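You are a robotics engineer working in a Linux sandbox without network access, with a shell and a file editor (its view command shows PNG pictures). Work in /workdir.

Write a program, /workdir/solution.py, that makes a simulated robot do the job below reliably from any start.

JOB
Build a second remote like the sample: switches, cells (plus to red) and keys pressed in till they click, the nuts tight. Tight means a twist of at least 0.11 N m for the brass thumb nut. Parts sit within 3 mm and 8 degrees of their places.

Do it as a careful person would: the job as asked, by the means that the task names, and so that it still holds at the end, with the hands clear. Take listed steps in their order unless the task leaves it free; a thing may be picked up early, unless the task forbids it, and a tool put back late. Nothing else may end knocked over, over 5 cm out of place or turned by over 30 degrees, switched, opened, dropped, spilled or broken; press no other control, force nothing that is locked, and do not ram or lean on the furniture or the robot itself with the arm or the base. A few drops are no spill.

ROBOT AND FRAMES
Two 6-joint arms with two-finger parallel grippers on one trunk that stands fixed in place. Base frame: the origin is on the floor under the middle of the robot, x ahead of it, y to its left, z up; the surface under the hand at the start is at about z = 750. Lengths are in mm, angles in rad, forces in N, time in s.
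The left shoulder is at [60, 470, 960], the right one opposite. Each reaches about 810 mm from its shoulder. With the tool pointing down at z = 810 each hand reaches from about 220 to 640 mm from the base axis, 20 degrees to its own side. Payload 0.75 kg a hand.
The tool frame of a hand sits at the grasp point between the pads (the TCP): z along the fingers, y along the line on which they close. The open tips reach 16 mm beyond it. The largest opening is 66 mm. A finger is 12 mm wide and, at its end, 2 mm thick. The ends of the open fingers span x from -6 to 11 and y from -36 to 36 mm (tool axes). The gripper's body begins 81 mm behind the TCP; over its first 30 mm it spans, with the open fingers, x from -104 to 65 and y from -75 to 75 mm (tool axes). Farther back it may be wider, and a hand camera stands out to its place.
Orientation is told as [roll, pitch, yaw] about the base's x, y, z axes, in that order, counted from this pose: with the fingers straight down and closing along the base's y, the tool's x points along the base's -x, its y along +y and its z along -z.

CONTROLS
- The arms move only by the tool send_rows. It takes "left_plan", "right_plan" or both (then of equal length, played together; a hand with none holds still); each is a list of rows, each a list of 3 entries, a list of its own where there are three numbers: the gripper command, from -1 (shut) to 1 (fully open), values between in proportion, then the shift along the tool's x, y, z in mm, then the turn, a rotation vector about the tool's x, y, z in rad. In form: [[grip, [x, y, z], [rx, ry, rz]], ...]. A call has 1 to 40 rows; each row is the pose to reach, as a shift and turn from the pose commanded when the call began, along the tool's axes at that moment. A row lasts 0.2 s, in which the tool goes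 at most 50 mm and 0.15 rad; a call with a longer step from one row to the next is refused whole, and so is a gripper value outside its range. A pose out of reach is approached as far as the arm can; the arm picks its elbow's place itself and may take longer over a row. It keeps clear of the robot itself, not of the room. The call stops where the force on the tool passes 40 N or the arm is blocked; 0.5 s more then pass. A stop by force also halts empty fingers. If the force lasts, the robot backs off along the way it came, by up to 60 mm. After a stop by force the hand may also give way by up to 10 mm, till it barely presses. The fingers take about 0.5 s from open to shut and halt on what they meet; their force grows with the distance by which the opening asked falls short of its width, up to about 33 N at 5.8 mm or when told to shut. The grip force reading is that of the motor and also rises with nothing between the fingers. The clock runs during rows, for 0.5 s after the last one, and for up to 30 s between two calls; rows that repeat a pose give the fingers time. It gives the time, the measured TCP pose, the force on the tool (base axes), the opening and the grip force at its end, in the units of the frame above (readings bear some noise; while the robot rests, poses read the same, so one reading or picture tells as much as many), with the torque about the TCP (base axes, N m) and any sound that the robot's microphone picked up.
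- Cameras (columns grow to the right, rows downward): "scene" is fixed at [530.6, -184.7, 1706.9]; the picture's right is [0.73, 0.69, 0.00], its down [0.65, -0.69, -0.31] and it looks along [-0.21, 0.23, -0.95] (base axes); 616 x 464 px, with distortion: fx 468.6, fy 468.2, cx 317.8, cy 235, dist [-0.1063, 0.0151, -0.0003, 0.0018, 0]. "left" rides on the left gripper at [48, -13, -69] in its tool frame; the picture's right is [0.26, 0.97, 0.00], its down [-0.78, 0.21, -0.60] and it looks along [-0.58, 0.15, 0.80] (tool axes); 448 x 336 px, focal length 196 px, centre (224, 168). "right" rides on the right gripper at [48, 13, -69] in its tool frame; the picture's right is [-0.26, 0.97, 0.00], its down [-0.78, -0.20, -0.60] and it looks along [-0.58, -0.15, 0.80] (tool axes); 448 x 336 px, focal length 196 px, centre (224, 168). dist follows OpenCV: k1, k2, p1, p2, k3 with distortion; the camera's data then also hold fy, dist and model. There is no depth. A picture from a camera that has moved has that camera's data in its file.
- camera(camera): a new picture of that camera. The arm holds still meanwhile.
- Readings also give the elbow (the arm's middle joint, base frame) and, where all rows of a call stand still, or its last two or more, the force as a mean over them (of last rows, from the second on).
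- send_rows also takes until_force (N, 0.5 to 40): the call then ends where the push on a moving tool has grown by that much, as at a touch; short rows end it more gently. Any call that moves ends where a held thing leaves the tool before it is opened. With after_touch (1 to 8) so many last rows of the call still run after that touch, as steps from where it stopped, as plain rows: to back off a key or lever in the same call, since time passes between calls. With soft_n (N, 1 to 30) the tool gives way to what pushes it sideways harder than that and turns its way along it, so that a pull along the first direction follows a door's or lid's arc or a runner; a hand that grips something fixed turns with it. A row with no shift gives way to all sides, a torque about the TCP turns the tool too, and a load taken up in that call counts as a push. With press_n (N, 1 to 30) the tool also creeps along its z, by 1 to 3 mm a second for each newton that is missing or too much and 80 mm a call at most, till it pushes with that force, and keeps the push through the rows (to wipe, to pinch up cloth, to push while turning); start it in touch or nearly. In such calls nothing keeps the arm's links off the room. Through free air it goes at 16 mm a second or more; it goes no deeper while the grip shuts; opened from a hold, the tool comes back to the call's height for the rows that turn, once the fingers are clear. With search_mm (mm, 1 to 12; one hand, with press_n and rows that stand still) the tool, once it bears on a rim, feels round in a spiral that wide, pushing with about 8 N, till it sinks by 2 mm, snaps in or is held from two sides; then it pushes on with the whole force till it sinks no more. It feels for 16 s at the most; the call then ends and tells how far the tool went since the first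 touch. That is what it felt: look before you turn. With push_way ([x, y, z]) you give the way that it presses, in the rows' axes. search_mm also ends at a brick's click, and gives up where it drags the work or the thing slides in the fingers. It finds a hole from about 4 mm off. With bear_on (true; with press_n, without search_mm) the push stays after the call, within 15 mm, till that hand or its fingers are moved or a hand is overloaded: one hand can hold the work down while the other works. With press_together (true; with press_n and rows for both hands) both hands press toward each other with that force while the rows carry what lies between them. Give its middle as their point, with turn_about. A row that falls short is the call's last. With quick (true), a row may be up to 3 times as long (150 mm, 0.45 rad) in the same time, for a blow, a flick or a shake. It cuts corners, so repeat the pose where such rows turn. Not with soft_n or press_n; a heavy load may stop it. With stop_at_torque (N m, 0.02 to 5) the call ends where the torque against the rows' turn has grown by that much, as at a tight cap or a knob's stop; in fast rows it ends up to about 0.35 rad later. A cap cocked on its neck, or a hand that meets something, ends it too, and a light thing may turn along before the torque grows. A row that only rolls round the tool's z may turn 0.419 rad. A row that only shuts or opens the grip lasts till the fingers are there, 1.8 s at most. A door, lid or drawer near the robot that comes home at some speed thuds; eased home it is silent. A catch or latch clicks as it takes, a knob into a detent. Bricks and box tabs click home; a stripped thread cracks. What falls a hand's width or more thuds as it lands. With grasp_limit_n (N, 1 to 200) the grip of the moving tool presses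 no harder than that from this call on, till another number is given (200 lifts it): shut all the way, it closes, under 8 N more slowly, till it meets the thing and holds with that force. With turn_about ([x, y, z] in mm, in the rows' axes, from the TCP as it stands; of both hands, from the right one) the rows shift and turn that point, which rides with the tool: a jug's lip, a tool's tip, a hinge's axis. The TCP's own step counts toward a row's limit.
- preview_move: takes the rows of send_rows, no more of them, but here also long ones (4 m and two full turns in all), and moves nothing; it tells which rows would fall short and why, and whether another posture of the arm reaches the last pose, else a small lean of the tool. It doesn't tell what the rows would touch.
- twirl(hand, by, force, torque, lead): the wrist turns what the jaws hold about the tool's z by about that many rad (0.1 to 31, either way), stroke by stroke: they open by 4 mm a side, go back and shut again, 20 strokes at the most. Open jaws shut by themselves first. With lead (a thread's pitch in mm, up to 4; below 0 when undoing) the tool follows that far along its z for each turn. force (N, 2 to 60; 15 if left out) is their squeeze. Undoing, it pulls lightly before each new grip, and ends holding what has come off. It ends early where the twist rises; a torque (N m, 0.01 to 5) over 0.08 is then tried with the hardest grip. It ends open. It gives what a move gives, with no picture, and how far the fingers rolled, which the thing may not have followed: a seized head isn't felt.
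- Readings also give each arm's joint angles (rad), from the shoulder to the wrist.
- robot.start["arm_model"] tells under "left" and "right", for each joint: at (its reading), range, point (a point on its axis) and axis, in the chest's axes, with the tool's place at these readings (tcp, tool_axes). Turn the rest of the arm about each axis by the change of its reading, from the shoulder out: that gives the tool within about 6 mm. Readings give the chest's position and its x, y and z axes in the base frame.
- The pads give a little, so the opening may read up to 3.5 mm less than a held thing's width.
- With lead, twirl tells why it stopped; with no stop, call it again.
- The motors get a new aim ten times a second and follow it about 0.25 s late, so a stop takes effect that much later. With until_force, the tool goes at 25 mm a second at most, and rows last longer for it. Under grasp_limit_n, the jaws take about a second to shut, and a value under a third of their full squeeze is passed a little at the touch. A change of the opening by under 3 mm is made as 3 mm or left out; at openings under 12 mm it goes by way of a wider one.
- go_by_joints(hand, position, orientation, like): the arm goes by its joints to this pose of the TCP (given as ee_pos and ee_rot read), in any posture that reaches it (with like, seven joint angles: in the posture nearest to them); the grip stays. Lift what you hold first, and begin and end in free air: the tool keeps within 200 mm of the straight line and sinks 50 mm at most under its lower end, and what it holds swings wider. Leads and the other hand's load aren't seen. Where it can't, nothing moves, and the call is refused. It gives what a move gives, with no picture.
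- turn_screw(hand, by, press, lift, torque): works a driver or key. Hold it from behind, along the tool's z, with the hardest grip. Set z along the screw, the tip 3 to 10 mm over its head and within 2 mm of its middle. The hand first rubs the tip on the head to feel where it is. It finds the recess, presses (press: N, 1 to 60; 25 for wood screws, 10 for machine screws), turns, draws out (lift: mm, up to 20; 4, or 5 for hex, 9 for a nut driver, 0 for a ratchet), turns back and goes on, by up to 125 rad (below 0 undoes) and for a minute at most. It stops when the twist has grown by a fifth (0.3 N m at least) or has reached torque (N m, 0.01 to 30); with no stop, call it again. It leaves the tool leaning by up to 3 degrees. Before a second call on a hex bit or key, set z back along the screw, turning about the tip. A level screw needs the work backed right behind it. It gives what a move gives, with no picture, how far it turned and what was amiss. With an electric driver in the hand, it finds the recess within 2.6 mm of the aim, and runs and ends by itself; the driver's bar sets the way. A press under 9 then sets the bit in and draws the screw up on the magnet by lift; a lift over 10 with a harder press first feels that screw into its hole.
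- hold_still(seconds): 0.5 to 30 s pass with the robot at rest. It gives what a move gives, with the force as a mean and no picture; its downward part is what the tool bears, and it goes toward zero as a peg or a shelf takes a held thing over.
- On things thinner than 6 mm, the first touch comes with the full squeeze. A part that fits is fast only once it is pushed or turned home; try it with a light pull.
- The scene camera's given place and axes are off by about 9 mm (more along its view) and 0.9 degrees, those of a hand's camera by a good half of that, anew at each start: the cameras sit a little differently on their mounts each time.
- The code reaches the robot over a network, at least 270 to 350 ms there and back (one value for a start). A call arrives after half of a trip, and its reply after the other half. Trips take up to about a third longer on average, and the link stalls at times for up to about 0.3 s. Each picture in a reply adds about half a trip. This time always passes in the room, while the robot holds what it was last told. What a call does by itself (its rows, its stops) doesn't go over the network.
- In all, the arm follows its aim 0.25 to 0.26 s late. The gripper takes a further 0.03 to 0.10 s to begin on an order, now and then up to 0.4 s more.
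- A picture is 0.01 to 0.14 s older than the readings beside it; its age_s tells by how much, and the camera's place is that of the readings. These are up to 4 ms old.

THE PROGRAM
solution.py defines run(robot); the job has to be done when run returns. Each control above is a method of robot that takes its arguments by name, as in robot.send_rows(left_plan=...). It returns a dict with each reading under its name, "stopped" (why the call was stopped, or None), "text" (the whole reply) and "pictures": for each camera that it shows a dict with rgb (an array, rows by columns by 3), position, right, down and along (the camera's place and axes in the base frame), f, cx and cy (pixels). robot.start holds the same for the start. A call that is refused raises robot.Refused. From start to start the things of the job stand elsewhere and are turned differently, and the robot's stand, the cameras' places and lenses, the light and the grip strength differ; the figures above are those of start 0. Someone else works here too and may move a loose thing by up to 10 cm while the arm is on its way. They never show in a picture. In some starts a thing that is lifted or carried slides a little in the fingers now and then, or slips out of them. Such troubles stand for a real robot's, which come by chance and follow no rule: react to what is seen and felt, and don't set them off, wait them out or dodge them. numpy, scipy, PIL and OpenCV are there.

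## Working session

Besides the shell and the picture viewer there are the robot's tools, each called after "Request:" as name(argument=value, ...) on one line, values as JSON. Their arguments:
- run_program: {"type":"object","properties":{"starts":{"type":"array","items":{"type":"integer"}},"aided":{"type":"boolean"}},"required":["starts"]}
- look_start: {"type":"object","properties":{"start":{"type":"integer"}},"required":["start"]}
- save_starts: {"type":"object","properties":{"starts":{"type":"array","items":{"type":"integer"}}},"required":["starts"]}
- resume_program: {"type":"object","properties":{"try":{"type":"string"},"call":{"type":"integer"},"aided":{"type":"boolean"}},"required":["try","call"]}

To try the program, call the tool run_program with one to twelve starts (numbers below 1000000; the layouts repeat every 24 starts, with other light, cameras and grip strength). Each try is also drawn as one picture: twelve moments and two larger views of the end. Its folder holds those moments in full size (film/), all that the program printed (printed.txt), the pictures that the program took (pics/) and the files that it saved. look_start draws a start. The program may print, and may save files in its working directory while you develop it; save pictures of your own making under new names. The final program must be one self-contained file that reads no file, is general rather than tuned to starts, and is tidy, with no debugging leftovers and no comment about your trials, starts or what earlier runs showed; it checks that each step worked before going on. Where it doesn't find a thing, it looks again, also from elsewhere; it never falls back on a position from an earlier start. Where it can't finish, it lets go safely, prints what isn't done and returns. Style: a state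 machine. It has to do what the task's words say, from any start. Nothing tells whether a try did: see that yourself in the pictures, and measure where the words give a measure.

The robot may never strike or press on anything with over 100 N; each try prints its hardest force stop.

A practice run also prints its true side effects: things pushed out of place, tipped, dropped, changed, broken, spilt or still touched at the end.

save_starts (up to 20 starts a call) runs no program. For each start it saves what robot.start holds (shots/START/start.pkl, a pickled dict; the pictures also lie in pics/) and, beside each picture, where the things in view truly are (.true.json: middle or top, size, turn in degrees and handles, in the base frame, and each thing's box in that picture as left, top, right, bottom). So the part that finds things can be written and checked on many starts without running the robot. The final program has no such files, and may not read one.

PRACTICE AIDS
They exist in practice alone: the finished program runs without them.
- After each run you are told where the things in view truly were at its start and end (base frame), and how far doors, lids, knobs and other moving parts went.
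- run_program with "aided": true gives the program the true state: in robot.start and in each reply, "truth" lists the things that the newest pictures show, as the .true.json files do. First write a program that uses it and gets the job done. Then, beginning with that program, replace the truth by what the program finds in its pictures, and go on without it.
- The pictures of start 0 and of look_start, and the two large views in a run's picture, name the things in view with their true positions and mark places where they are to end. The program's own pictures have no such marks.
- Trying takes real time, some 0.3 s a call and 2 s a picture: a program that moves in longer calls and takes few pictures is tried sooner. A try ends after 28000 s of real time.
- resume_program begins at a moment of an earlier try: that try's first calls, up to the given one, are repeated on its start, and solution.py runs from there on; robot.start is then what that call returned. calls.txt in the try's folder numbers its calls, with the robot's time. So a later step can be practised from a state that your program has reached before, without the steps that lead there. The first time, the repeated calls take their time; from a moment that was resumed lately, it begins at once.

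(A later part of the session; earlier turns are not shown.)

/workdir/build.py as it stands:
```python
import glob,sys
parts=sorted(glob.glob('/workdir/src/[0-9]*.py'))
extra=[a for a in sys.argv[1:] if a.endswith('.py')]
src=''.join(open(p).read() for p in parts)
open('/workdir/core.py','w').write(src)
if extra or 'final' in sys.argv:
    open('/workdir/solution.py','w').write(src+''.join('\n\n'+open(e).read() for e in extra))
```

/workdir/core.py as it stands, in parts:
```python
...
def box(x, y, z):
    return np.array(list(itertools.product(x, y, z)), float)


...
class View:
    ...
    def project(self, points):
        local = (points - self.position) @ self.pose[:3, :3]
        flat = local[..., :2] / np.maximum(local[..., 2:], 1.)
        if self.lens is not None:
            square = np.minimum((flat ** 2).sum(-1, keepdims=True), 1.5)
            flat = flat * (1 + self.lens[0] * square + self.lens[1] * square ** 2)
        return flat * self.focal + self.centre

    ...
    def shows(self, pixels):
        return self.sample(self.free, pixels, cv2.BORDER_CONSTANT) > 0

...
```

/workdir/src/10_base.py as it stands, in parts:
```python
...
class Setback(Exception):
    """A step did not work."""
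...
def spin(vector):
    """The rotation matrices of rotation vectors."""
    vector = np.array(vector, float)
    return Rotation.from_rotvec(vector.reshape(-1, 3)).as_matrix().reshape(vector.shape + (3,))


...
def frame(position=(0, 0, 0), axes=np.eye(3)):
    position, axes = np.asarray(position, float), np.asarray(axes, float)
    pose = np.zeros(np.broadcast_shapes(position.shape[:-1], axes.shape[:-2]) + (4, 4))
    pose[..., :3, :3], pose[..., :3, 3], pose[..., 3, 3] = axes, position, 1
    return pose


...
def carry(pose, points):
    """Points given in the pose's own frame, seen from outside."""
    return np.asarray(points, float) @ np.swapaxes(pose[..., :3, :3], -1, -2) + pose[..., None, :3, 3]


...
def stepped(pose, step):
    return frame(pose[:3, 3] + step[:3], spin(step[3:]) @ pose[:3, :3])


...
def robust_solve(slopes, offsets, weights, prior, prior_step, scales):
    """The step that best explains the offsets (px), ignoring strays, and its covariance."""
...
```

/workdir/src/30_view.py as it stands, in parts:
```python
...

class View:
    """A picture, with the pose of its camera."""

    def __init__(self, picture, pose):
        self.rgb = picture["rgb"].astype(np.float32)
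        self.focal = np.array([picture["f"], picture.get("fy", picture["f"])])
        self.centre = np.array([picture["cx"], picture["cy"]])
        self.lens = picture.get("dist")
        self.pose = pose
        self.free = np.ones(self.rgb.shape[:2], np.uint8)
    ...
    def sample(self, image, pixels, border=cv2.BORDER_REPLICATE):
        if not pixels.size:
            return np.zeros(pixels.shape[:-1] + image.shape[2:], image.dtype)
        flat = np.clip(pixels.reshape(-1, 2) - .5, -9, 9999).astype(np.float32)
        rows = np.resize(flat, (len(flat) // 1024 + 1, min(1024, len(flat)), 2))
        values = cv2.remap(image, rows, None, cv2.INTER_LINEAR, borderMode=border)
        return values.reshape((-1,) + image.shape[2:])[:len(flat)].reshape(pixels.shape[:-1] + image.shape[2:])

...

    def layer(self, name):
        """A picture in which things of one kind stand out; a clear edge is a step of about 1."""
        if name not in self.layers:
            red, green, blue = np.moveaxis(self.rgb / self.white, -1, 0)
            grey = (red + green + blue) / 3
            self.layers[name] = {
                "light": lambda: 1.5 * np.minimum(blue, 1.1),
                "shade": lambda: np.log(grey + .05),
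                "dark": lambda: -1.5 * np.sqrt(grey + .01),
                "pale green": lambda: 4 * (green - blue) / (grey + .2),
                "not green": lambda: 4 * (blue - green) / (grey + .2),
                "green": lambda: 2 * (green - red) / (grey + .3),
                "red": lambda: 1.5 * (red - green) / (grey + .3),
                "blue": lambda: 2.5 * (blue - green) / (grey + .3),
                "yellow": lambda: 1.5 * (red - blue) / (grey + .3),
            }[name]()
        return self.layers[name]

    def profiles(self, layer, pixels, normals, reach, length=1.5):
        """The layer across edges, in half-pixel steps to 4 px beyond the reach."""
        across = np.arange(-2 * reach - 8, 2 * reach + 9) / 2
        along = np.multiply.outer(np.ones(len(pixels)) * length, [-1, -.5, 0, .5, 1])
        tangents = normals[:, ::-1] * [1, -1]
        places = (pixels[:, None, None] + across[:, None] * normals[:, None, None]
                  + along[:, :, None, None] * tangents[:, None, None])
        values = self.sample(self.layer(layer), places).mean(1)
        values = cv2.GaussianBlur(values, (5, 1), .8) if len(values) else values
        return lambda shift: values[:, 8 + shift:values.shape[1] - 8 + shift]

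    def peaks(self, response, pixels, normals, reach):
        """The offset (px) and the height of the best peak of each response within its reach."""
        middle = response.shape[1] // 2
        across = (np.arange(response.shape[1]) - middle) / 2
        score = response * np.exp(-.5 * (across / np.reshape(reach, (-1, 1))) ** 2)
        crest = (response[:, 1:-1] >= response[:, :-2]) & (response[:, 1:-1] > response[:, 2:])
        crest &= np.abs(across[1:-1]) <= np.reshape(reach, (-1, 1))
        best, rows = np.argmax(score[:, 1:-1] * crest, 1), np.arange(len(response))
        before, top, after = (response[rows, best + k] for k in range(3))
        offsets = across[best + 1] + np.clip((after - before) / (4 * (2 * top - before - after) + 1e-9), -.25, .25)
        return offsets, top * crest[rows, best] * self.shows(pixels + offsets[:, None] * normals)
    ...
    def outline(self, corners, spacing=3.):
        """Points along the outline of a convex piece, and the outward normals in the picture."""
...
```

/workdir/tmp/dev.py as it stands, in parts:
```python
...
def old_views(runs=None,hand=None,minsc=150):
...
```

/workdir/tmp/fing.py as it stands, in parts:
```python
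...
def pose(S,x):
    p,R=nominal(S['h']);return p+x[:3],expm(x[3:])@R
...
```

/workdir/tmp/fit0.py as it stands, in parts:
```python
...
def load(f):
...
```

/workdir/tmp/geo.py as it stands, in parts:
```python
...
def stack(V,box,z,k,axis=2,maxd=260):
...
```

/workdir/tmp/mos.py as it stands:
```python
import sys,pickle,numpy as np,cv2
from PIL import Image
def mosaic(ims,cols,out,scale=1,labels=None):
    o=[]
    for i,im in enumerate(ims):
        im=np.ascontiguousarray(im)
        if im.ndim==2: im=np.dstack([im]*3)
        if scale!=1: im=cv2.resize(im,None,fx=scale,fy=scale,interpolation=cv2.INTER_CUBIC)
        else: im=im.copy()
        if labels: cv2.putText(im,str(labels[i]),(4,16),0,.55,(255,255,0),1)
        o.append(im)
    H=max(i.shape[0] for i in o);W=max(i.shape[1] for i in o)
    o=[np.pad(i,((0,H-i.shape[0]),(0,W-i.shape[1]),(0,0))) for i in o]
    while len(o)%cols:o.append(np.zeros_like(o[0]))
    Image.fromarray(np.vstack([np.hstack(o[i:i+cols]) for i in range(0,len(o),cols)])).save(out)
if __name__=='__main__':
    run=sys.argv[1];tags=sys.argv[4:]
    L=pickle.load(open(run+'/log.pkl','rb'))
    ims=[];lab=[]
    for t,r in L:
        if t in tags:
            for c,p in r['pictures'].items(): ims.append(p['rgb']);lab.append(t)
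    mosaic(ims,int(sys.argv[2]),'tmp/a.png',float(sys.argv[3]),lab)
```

View /workdir/tmp/a.png

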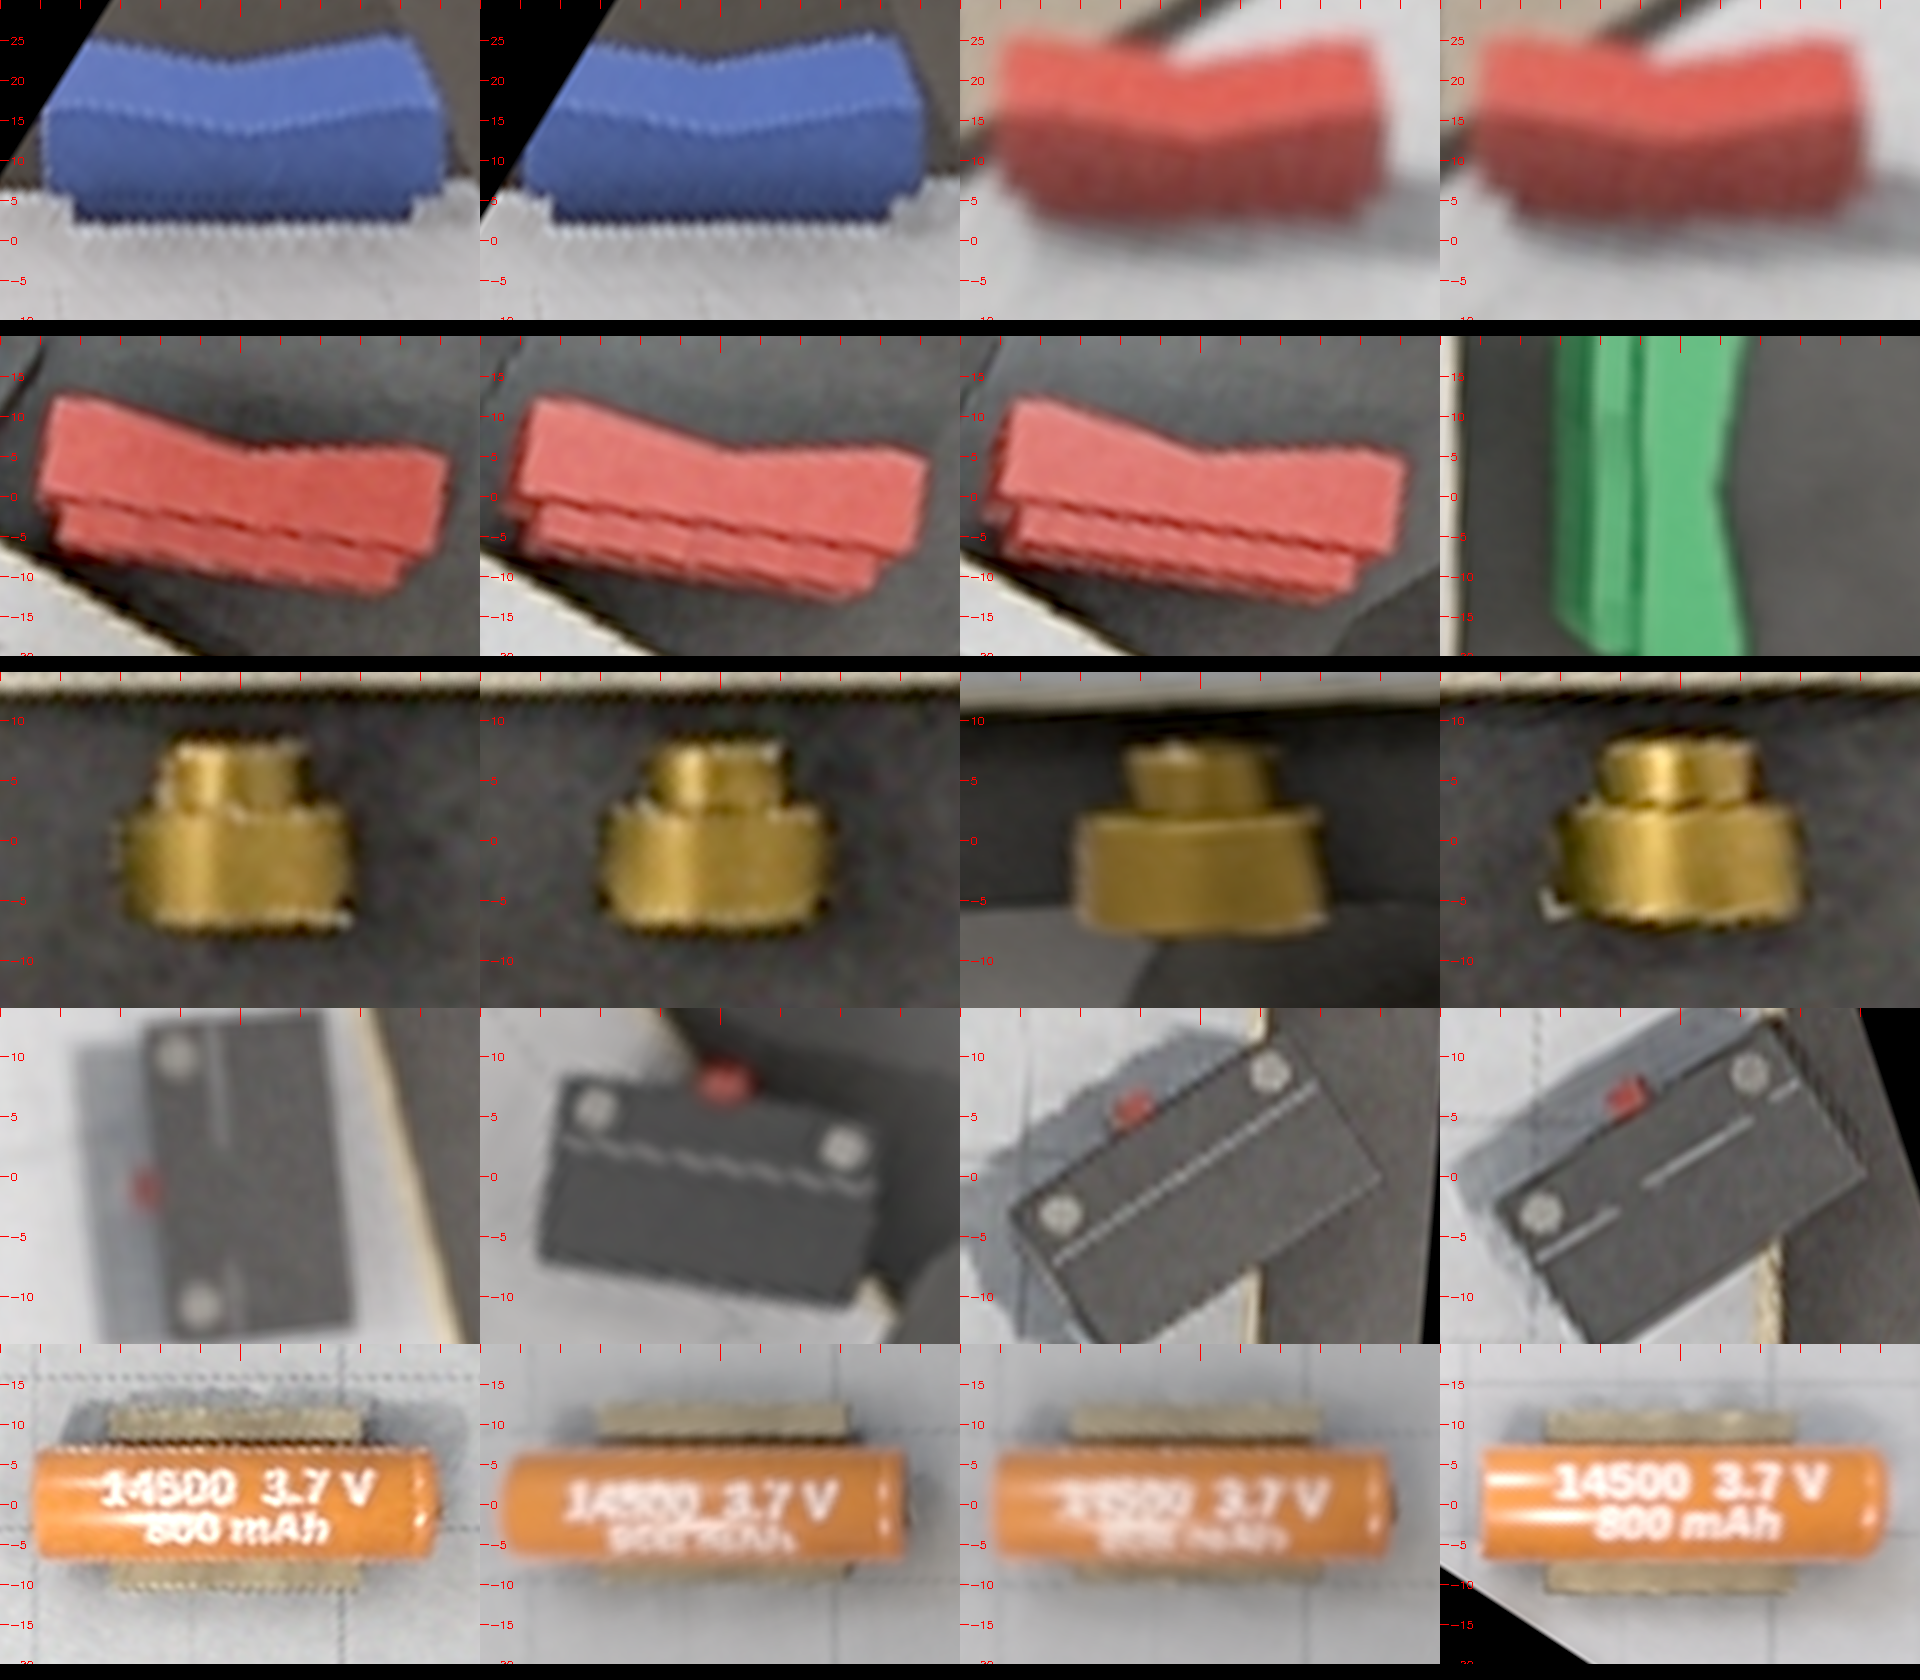

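View /workdir/tmp/b.png

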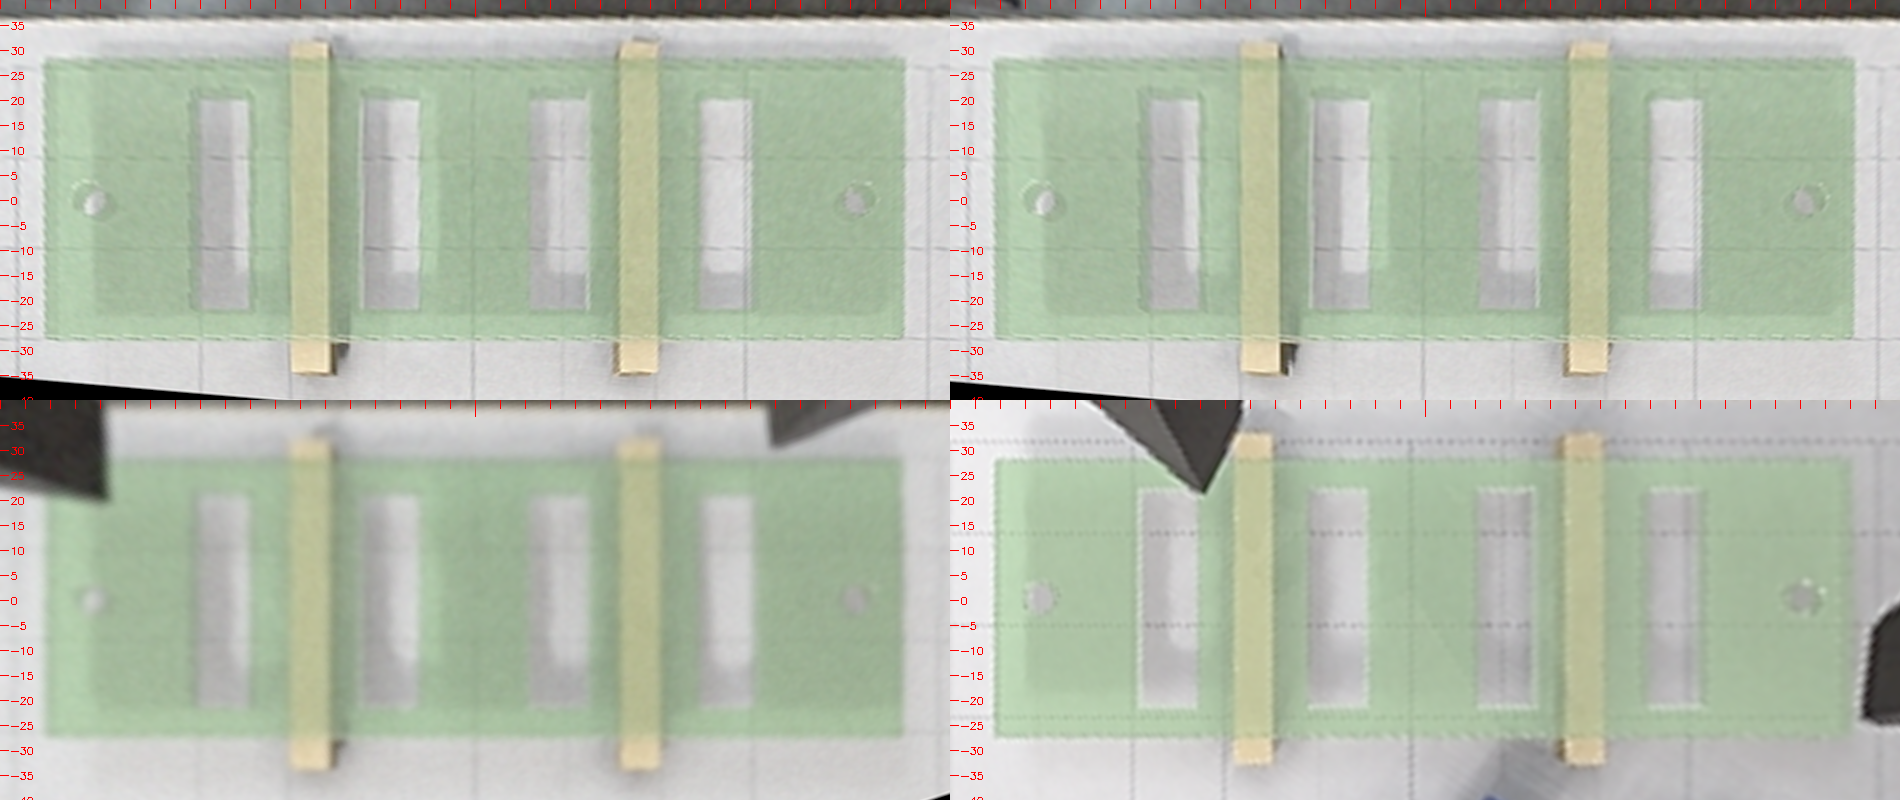

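```bash
cd /workdir
cat > tmp/sw1.py <<'E'
from dev import *
V=old_views(None,None,170)
ims=[];lab=[];seen={}
for v in V:
    for t in v.start['truth']:
        p=np.array(t['centre'])-v.m
        if 'switch' in t['name'] and abs(p[0])>107:
            uv=v.project(p[None])[0];d=np.linalg.norm(v.position-p)
            if v.shows(uv+np.array([[0,0],[14,14],[-14,14],[14,-14],[-14,-14]])).all() and d<270: seen.setdefault((v.run,tuple(p)),[]).append((d,v,uv))
for k,c in seen.items():
    c.sort(key=lambda a:a[0]);c=[c[int(i)] for i in np.linspace(0,len(c)-1,5)]
    for d,v,uv in c:
        s=d/195.6*.36;M=np.array([[1/(195.6/d*.36),0,0],[0,1/(195.6/d*.36),0]]);M[:,2]=90-M[0,0]*uv
        ims.append(cv2.warpAffine((255*np.clip(v.rgb/v.white,0,1)**.6).astype(np.uint8),M,(180,180),flags=cv2.INTER_CUBIC));lab.append('%s %d'%(k[0][14:16],d))
mosaic(ims,10,'tmp/a.png',labels=lab)
E
time OMP_NUM_THREADS=1 python3 tmp/sw1.py
```

```text
real	0m3.684s
user	0m2.732s
sys	0m0.921s
```

View /workdir/tmp/a.png

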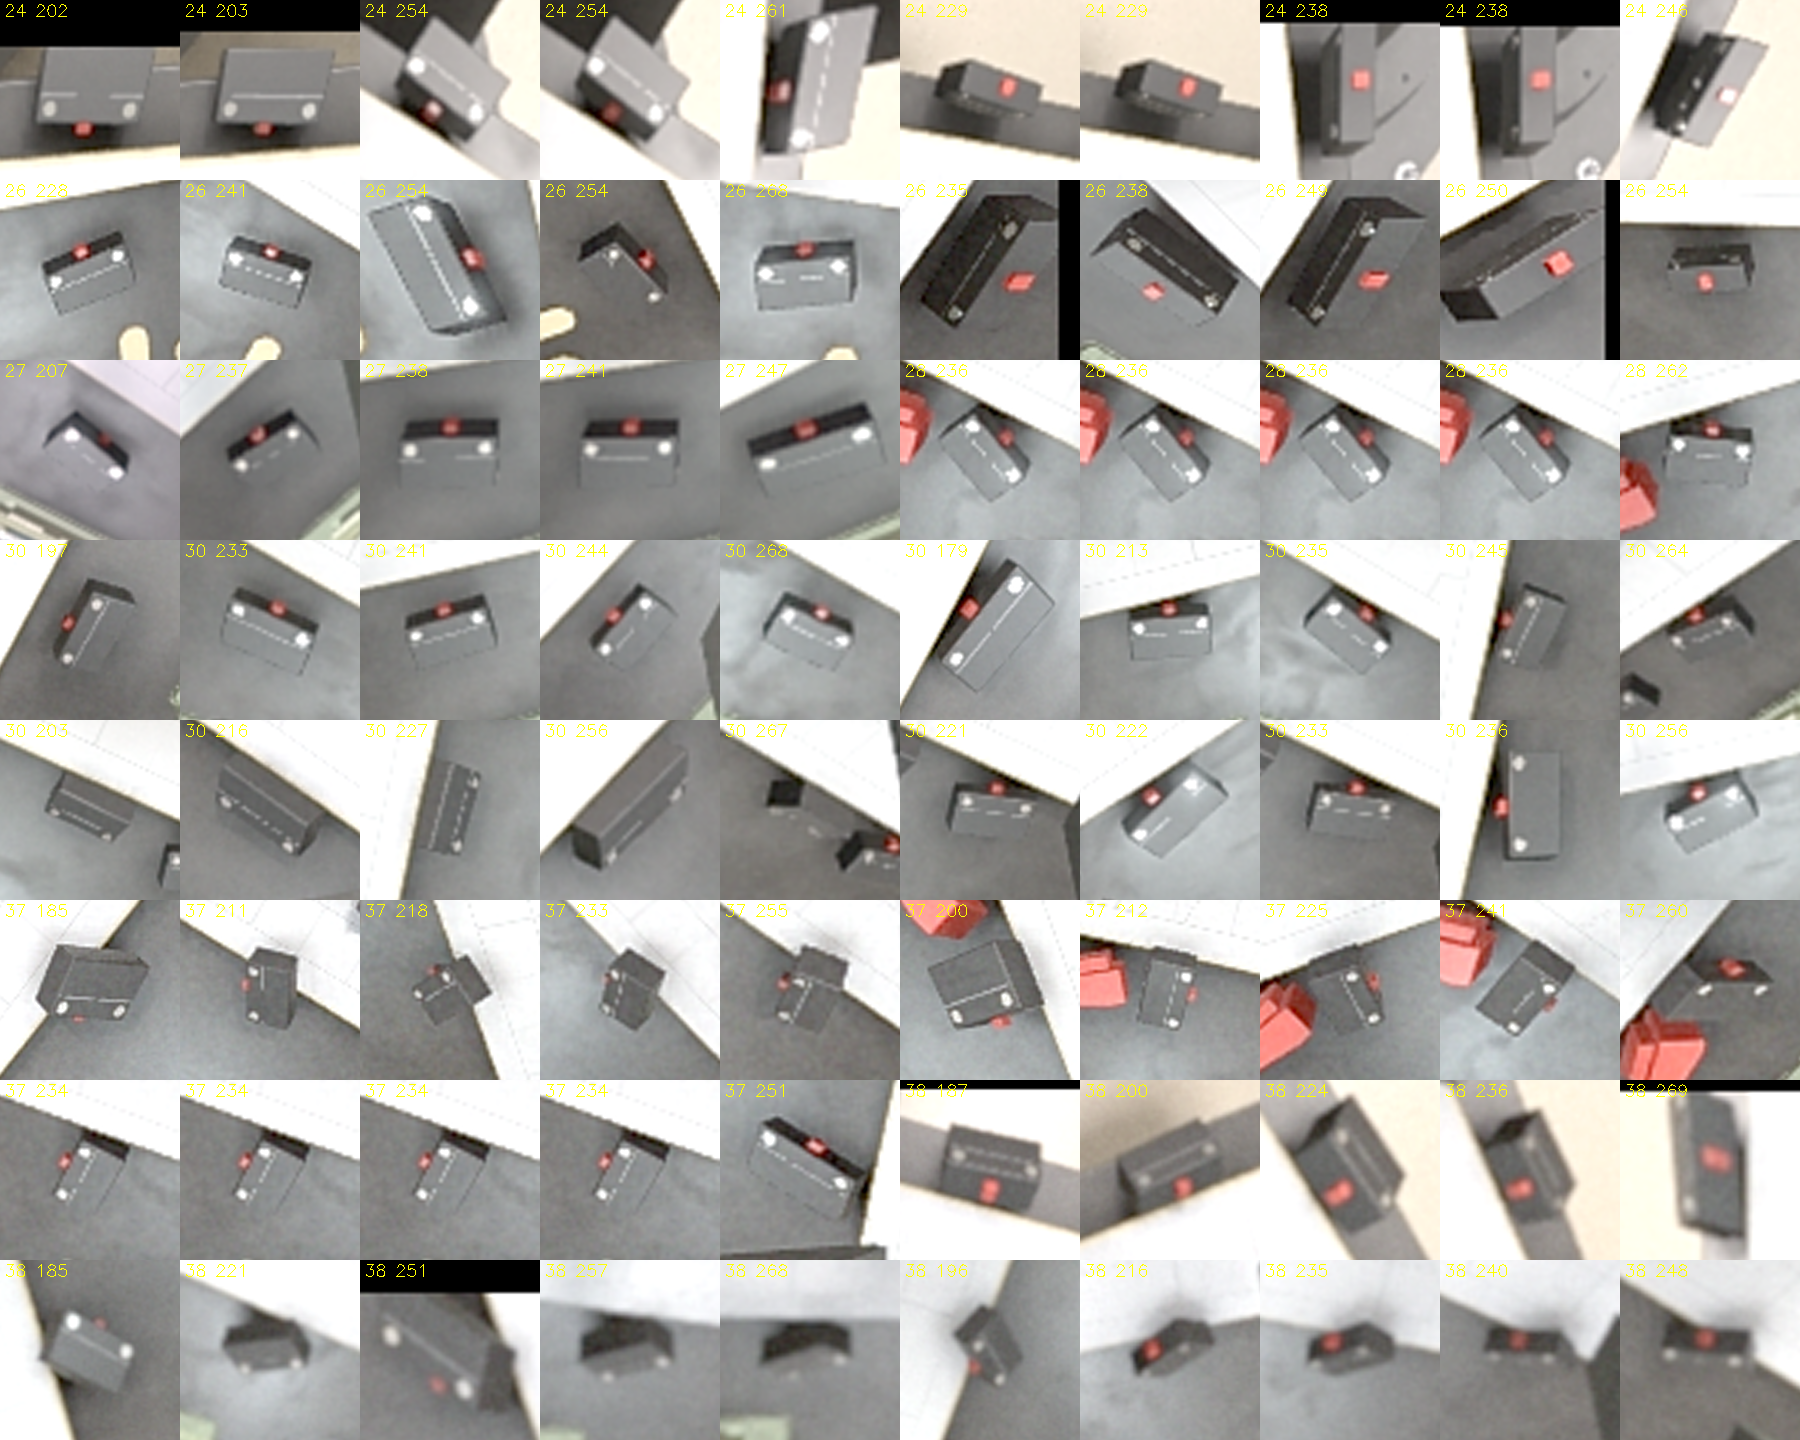

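```bash
cd /workdir && python3 - <<'E'
s=open('src/30_view.py').read()
old=s[s.index('    def layer(self, name):'):s.index('    def profiles(')]
new='''    def layer(self, name):
        """A picture in which things of one kind stand out; a clear edge is a step of about 1."""
        if name not in self.layers:
            red, green, blue = np.moveaxis(self.rgb / self.white, -1, 0)
            grey = (red + green + blue) / 3
            self.layers[name] = {
                "light": lambda: 1.5 * np.minimum(blue, 1.1),
                "shade": lambda: np.log(grey + .05),
                "dark": lambda: -1.8 * np.sqrt(grey + .01),
                "pale green": lambda: 4 * (green - blue) / (grey + .2),
                "not green": lambda: 4 * (blue - green) / (grey + .2),
                "green": lambda: 2.5 * (green - red) / (grey + .3),
                "red": lambda: 1.5 * (red - green) / (grey + .3),
                "blue": lambda: 3 * (blue - green) / (grey + .3),
                "yellow": lambda: 1.5 * (red - blue) / (grey + .3),
                "rivet": lambda: 4 * specks(self.layer("shade")) * np.clip(5 * (.7 - blurred(grey, 3)), 0, 1),
                "button": lambda: 6 * specks(self.layer("red")),
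            }[name]()
        return self.layers[name]

    def gradient(self, name, blur):
        """The layer's slopes as step heights, with none along the board's rim and the fingers."""
        if (name, blur) not in self.layers:
            image = blurred(self.layer(name), blur) * np.float32(2.5 * np.hypot(blur, .9))
            keep = cv2.erode(self.free, np.ones((3, 3)))
            if name == "dark":
                keep = keep & ~self.rim(int(2 * blur + 3))
            self.layers[name, blur] = np.dstack(np.gradient(image)[::-1]) * keep[..., None]
        return self.layers[name, blur]

    def rim(self, width):
        """The pixels on the board's rim."""
        drawn = np.zeros_like(self.free)
        points = BOARD_RIM[0]
        for pixel in self.project(points[(points - self.position) @ self.pose[:3, 2] > 30]):
            cv2.circle(drawn, np.int32(np.clip(pixel, -99, 9999)), width // 2, 1, -1)
        return drawn

'''
s=s.replace(old,new)
s=s.replace('''class View:
''','''def blurred(image, width):
    return cv2.GaussianBlur(image, (0, 0), width)


def specks(image):
    return blurred(image, .9) - blurred(image, 3.)


class View:
''')
s=s.replace('''        drawn = np.zeros_like(self.free)
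        points = BOARD_RIM[0]
        for pixel in self.project(points[(points - self.position) @ self.pose[:3, 2] > 30]):
            cv2.circle(drawn, np.int32(np.clip(pixel, -99, 9999)), width // 2, 1, -1)
        return drawn
''','''        drawn = np.zeros_like(self.free)
        for side in np.split(RIM_POINTS, np.flatnonzero(np.diff(RIM_NORMALS, axis=0).any(1)) + 1):
            ahead = side[(side - self.position) @ self.pose[:3, 2] > 30]
            cv2.polylines(drawn, [np.int32(8 * self.project(ahead) - 4)], False, 1, width, shift=3)
        return drawn
''')
open('src/30_view.py','w').write(s)
E
python3 - <<'E'
import numpy as np
o=np.load('/workdir/tmp/off.npy')
print(np.round((np.arange(-85,96,20)+o[:10])*.996,2))
y=(np.arange(-400,401,20)+o[10:51])*.996;print(np.round(y,2));print(np.polyfit(np.arange(-20,21),y,1), np.round(y-np.polyval(np.polyfit(np.arange(-20,21),y,1),np.arange(-20,21)),2))
print((np.array([105,420,105,420])+o[51:][[1,3,0,2]])*.996,o[51:])
E
```

```text
[-83.78 -64.06 -44.34 -24.62  -4.89  14.83  34.56  54.28  74.    93.68]
[-397.91 -378.31 -358.77 -338.66 -319.09 -298.53 -278.67 -259.14 -238.92
 -219.38 -199.64 -178.99 -159.36 -139.29 -119.82 -100.12  -79.36  -59.66
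  -40.02  -20.14   -0.42   20.29   40.02   59.53   79.63   99.27  119.81
  139.82  159.41  179.35  198.9   218.62  239.54  259.16  278.91  298.6
  318.28  339.26  358.93  378.34  398.2 ]
[ 1.99204203e+01 -6.98483277e-03] [ 0.51  0.19 -0.19 -0.01 -0.36  0.28  0.23 -0.17  0.13 -0.25 -0.43  0.3
  0.01  0.16 -0.29 -0.51  0.33  0.1  -0.17 -0.21 -0.41  0.38  0.19 -0.22
 -0.04 -0.33  0.3   0.38  0.05  0.07 -0.3  -0.49  0.5   0.21  0.03 -0.2
 -0.44  0.62  0.37 -0.14 -0.2 ]
[104.2354906  418.88921882 104.12959072 418.59123093] [-0.45221815 -0.34589297  0.27232021  0.57150484]
```

```bash
cd /workdir && cat > src/40_board.py <<'E'


# ---------------------------------------------------------------------------- the board and the case

BOARD = np.array([105.5, 420.])                 # half the board's width and length
SHEET = np.array([104.2, 418.7])                # the same for the light sheet on it
TABLE = -9.                                     # the table's top
GRID_X = -83.8 + 19.72 * np.arange(10)
GRID_Y = np.array([-397.9, -378.3, -358.8, -338.7, -319.1, -298.5, -278.7, -259.1, -238.9, -219.4, -199.6,
                   -179.0, -159.4, -139.3, -119.8, -100.1, -79.4, -59.7, -40.0, -20.1, -.4, 20.3, 40.0, 59.5,
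                   79.6, 99.3, 119.8, 139.8, 159.4, 179.4, 198.9, 218.6, 239.5, 259.2, 278.9, 298.6, 318.3,
                   339.3, 358.9, 378.3, 398.2])


def with_normals(*groups):
    return (np.vstack([points for points, _ in groups]),
            np.vstack([np.tile(normal, (len(points), 1)) for points, normal in groups]))


GRID_POINTS, GRID_NORMALS = with_normals((box(GRID_X, np.arange(-395, 400, 10), [0]), X),
                                         (box(np.arange(-90, 100, 10), GRID_Y, [0]), Y))
RIM_POINTS, RIM_NORMALS = with_normals(
    *[(box([side * SHEET[0]], np.linspace(-416, 416, 140), [0]), side * X) for side in (-1, 1)],
    *[(box(np.linspace(-102, 102, 52), [side * SHEET[1]], [0]), side * Y) for side in (-1, 1)])

# The case, in its own frame: the cell holders lie on its -x side, with their red ends toward -y.
CASE_BASE = box((-55, 55), (-91.9, 91.9), (3.4, 8))
CASE_LABELS = [(box((-45, -33), (y - 2, y + 2), [23.3]), colour)
               for y, colour in [(62.6, "blue"), (5.25, "red"), (-5.25, "blue"), (-62.6, "red")]]
CASE_WALLS = [box((x - 1.85, x + 1.85), (y - 23, y + 23), (12.8, 15.4)) for x in (-48, -30) for y in (-34, 34)]
CASE_SIDE = box((-12, 44), (-86, 86), (28, 47))     # the room taken by the plate, the keys and the nuts
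HOLDER_X, HOLDER_Y = -39., (34., -34.)
PLATE_X, POST_Y = 16., (77., -77.)
SOCKET_X, SOCKET_Y = (32.75, -.75), (51., 17., -17., -51.)
CASE_FLOOR, SOCKET_RIM, POST_TOP, STUD_TOP = 9.5, 15.4, 28.5, 44.5


def locate_board(picture):
    """The board's middle and turn in the base frame, from the scene camera."""
    axes = np.c_[picture["right"], picture["down"], picture["along"]]
    view = View(picture, frame(picture["position"], Rotation.from_matrix(axes).as_matrix()))
    red, green, blue = np.moveaxis(view.rgb + 10, -1, 0)
    pale = np.clip(blue / np.percentile(blue, 97), 0, 1) * np.clip(blue / red, 0, 1) ** 2
    cell, height, best = 4., 750 - TABLE, (-np.inf, None)
    across, along = np.meshgrid(np.arange(-450, 450, cell), np.arange(-900, 900, cell), indexing="ij")
    inner = np.ones(np.int32(BOARD * 2 / cell), np.float32)
    pattern = np.pad(np.pad(.15 * inner[4:-4, 4:-4], 4, constant_values=1), 4, constant_values=-1.3)
    for turn in np.radians(np.arange(-20, 21)):
        board = frame([400, 120, height], spin(turn * Z))
        pixels = view.project(carry(board, np.stack([across, along, 0 * along], -1)))
        level = (view.sample(pale, pixels) - .45) * view.shows(pixels)
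        _, score, _, (column, row) = cv2.minMaxLoc(cv2.filter2D(np.clip(level, -.2, .2), -1, pattern))
        if score > best[0]:
            middle = carry(board, [[across[row, column], along[row, column], 0]])[0]
            best = score, np.r_[middle, turn]
    if best[0] < 250:
        raise Setback("the scene camera does not show the board")
    return best[1]


def balance(view):
    """Takes the board's colour in this picture for white."""
    pixels = view.project(GRID_POINTS)
    colours = view.sample(view.rgb, pixels[view.shows(pixels)])
    colours = colours[(colours[:, 2] > .8 * colours[:, :2].max(1)) & (colours[:, 2] > 70)]
    if len(colours) > 20:
        view.white = np.median(colours[colours[:, 2] >= np.percentile(colours[:, 2], 40)], 0)
        view.layers.clear()
    return len(colours) > 20


def board_marks(view, pivot, doubt):
    """Rows of slopes, offset and weight for the grid lines and the rim that a picture shows."""
    rows = []
    for points, outward, is_grid in ((GRID_POINTS, GRID_NORMALS, True), (RIM_POINTS, RIM_NORMALS, False)):
        seen = view.shows(view.project(points)) & ((points - view.position) @ view.pose[:3, 2] > 30)
        points, outward = points[seen], outward[seen]
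        pixels, normals, scale = view.normals(points, np.cross(outward, Z), outward)
        slopes = -view.slopes(points, normals, pivot)
        reach = np.clip(3 * np.sqrt((slopes @ doubt * slopes).sum(1)), 2, 60)
        use = (scale > .45) & (reach < 9 * scale) if is_grid else scale > .25
        if not use.any():
            continue
        points, pixels, normals, slopes, reach = (a[use] for a in (points, pixels, normals, slopes, reach))
        length = 3 * np.linalg.norm(view.project(points + np.cross(outward[use], Z)) - pixels, axis=1)
        at = view.profiles("shade" if is_grid else "light", pixels, normals, int(reach.max() + 1), length)
        if is_grid:
            dip = (at(-5) + at(5)) / 2 - at(0)
            response = dip / .02 * (np.abs(at(-5) - at(5)) < .05) * (at(0) > -.7) * (dip < .15)
        else:
            response = (at(-2) - at(2)) / .35 * (at(-7) > .75) * (at(7) < .65 * at(-7))
        offsets, heights = view.peaks(response, pixels, normals, reach)
        rows.append(np.c_[slopes, offsets, np.minimum(heights, 1.5) * (.5 if is_grid else .25)][heights > .3])
    return np.vstack(rows + [np.zeros((0, 8))])


def case_marks(view, case, pivot, reach):
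    """The same for the case's outline, labels and holder walls, with the slopes for its own step."""
    rows = []
    pieces = [(CASE_BASE, "pale green", 3.)] + [(*label, 1.5) for label in CASE_LABELS]
    for corners, layer, spacing in pieces + [(wall, "not green", 4.) for wall in CASE_WALLS]:
        corners = carry(case, corners)
        if ((corners - view.position) @ view.pose[:3, 2]).min() < 15:
            continue
        points, normals = view.outline(corners, spacing)
        pixels = view.project(points)
        use = view.shows(pixels) & (np.linalg.norm(points - view.position, axis=1) < 320)
        points, pixels, normals = points[use], pixels[use], normals[use]
        at = view.profiles(layer, pixels, normals, reach)
        offsets, heights = view.peaks(at(-2) - at(2), pixels, normals, reach)
        rows.append(np.c_[-view.slopes(points, normals, pivot), view.slopes(points, normals, case[:3, 3])[:, [0, 1, 5]],
                          offsets, .5 * np.minimum(heights, .6)][heights > .2])
    return np.vstack(rows + [np.zeros((0, 11))])


def place_camera(view, mount, tool, doubt, case, case_doubt, first=np.zeros(6)):
    """Fits the tool's pose, and the case's place with it, to a picture.

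    Returns the step from the expected tool pose and that of the case (x, y, turn) as one
    vector, its covariance, and how many marks agree.
    """
    prior = np.zeros((9, 9))
    prior[:6, :6], prior[6:, 6:] = doubt, case_doubt
    total, covariance, agreeing = np.r_[first, 0, 0, 0], prior, 0
    for _ in range(8):
        pose = stepped(tool, total[:6])
        view.pose = pose @ mount
        rows = np.insert(board_marks(view, pose[:3, 3], covariance[:6, :6]), [6] * 3, 0, 1)
        if case is not None:
            reach = int(np.clip(3 * np.sqrt(np.diag(covariance)[[0, 1, 6, 7]].sum()), 2, 14))
            rows = np.vstack([rows, case_marks(view, level_stepped(case, total[6:]), pose[:3, 3], reach)])
        if len(rows) < 12:
            break
        widest = max(1.5 * np.percentile(np.abs(rows[:, 9]), 85), 1.)
        step, fitted = robust_solve(rows[:, :9], rows[:, 9], rows[:, 10], prior, -total,
                                    np.geomspace(widest, max(.4, widest / 8), 6))
        total = total + step
        agreeing = (np.abs(rows[:, 9] - rows[:, :9] @ step) < .6).sum()
        settled = np.abs(rows[:, :9] @ step).max() < .4
        covariance = 4 * fitted + (0 if settled else .12) * covariance
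        if settled:
            break
    view.pose = stepped(tool, total[:6]) @ mount
    return total, np.linalg.inv(np.linalg.inv(covariance) + np.linalg.inv(prior)), agreeing


def level_stepped(pose, step):
    return stepped(pose, np.r_[step[:2], 0, 0, 0, step[2]])
E
python3 build.py; cat > tmp/t2.py <<'E'
from dev import *
import json
for s in range(24):
    S=pickle.load(open(f'shots/{s}/start.pkl','rb'))
    T=json.load(open(f'shots/{s}/pics/000_scene.true.json'))['things']
    P=np.array([t for t in T if 'plate' in t['name']][0]['centre'])
    t=time.time()
    try: b=locate_board(S['pictures']['scene']);print(s,b[:2]-P[:2]-[-60,220],np.degrees(b[3]),round(time.time()-t,1))
    except Setback as e: print(s,e)
E
OMP_NUM_THREADS=1 python3 tmp/t2.py
```

```text
0 [-28.41  -6.95] 1.0 0.4
1 [-21.92  14.29] 1.0 0.4
2 [-4. 14.] 0.0 0.4
3 [8. 2.] 0.0 0.5
4 [-4.89  6.32] 1.0 0.4
5 [ 4. -4.] 0.0 0.5
6 [  2.57 -13.29] 1.0 0.4
7 [28. -6.] 0.0 0.4
8 [-2.  0.] 0.0 0.5
9 [10.  4.] 0.0 0.4
10 [ 4. 24.] 0.0 0.4
11 [-8. -8.] 0.0 0.4
12 [ 18. -16.] 0.0 0.5
13 [12. -6.] 0.0 0.4
14 [-9.83 -5.36] -1.0 0.4
15 [-8.  0.] 0.0 0.4
16 [  2. -12.] 0.0 0.4
17 [16.  2.] 0.0 0.4
18 [-1.32  0.78] 2.0 0.4
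19 [ 0. 10.] 0.0 0.4
20 [ 6. -6.] 0.0 0.4
21 [ 0. -2.] 0.0 0.4
22 [21.09 17.21] -1.0 0.4
23 [ -6. -20.] 0.0 0.4
```

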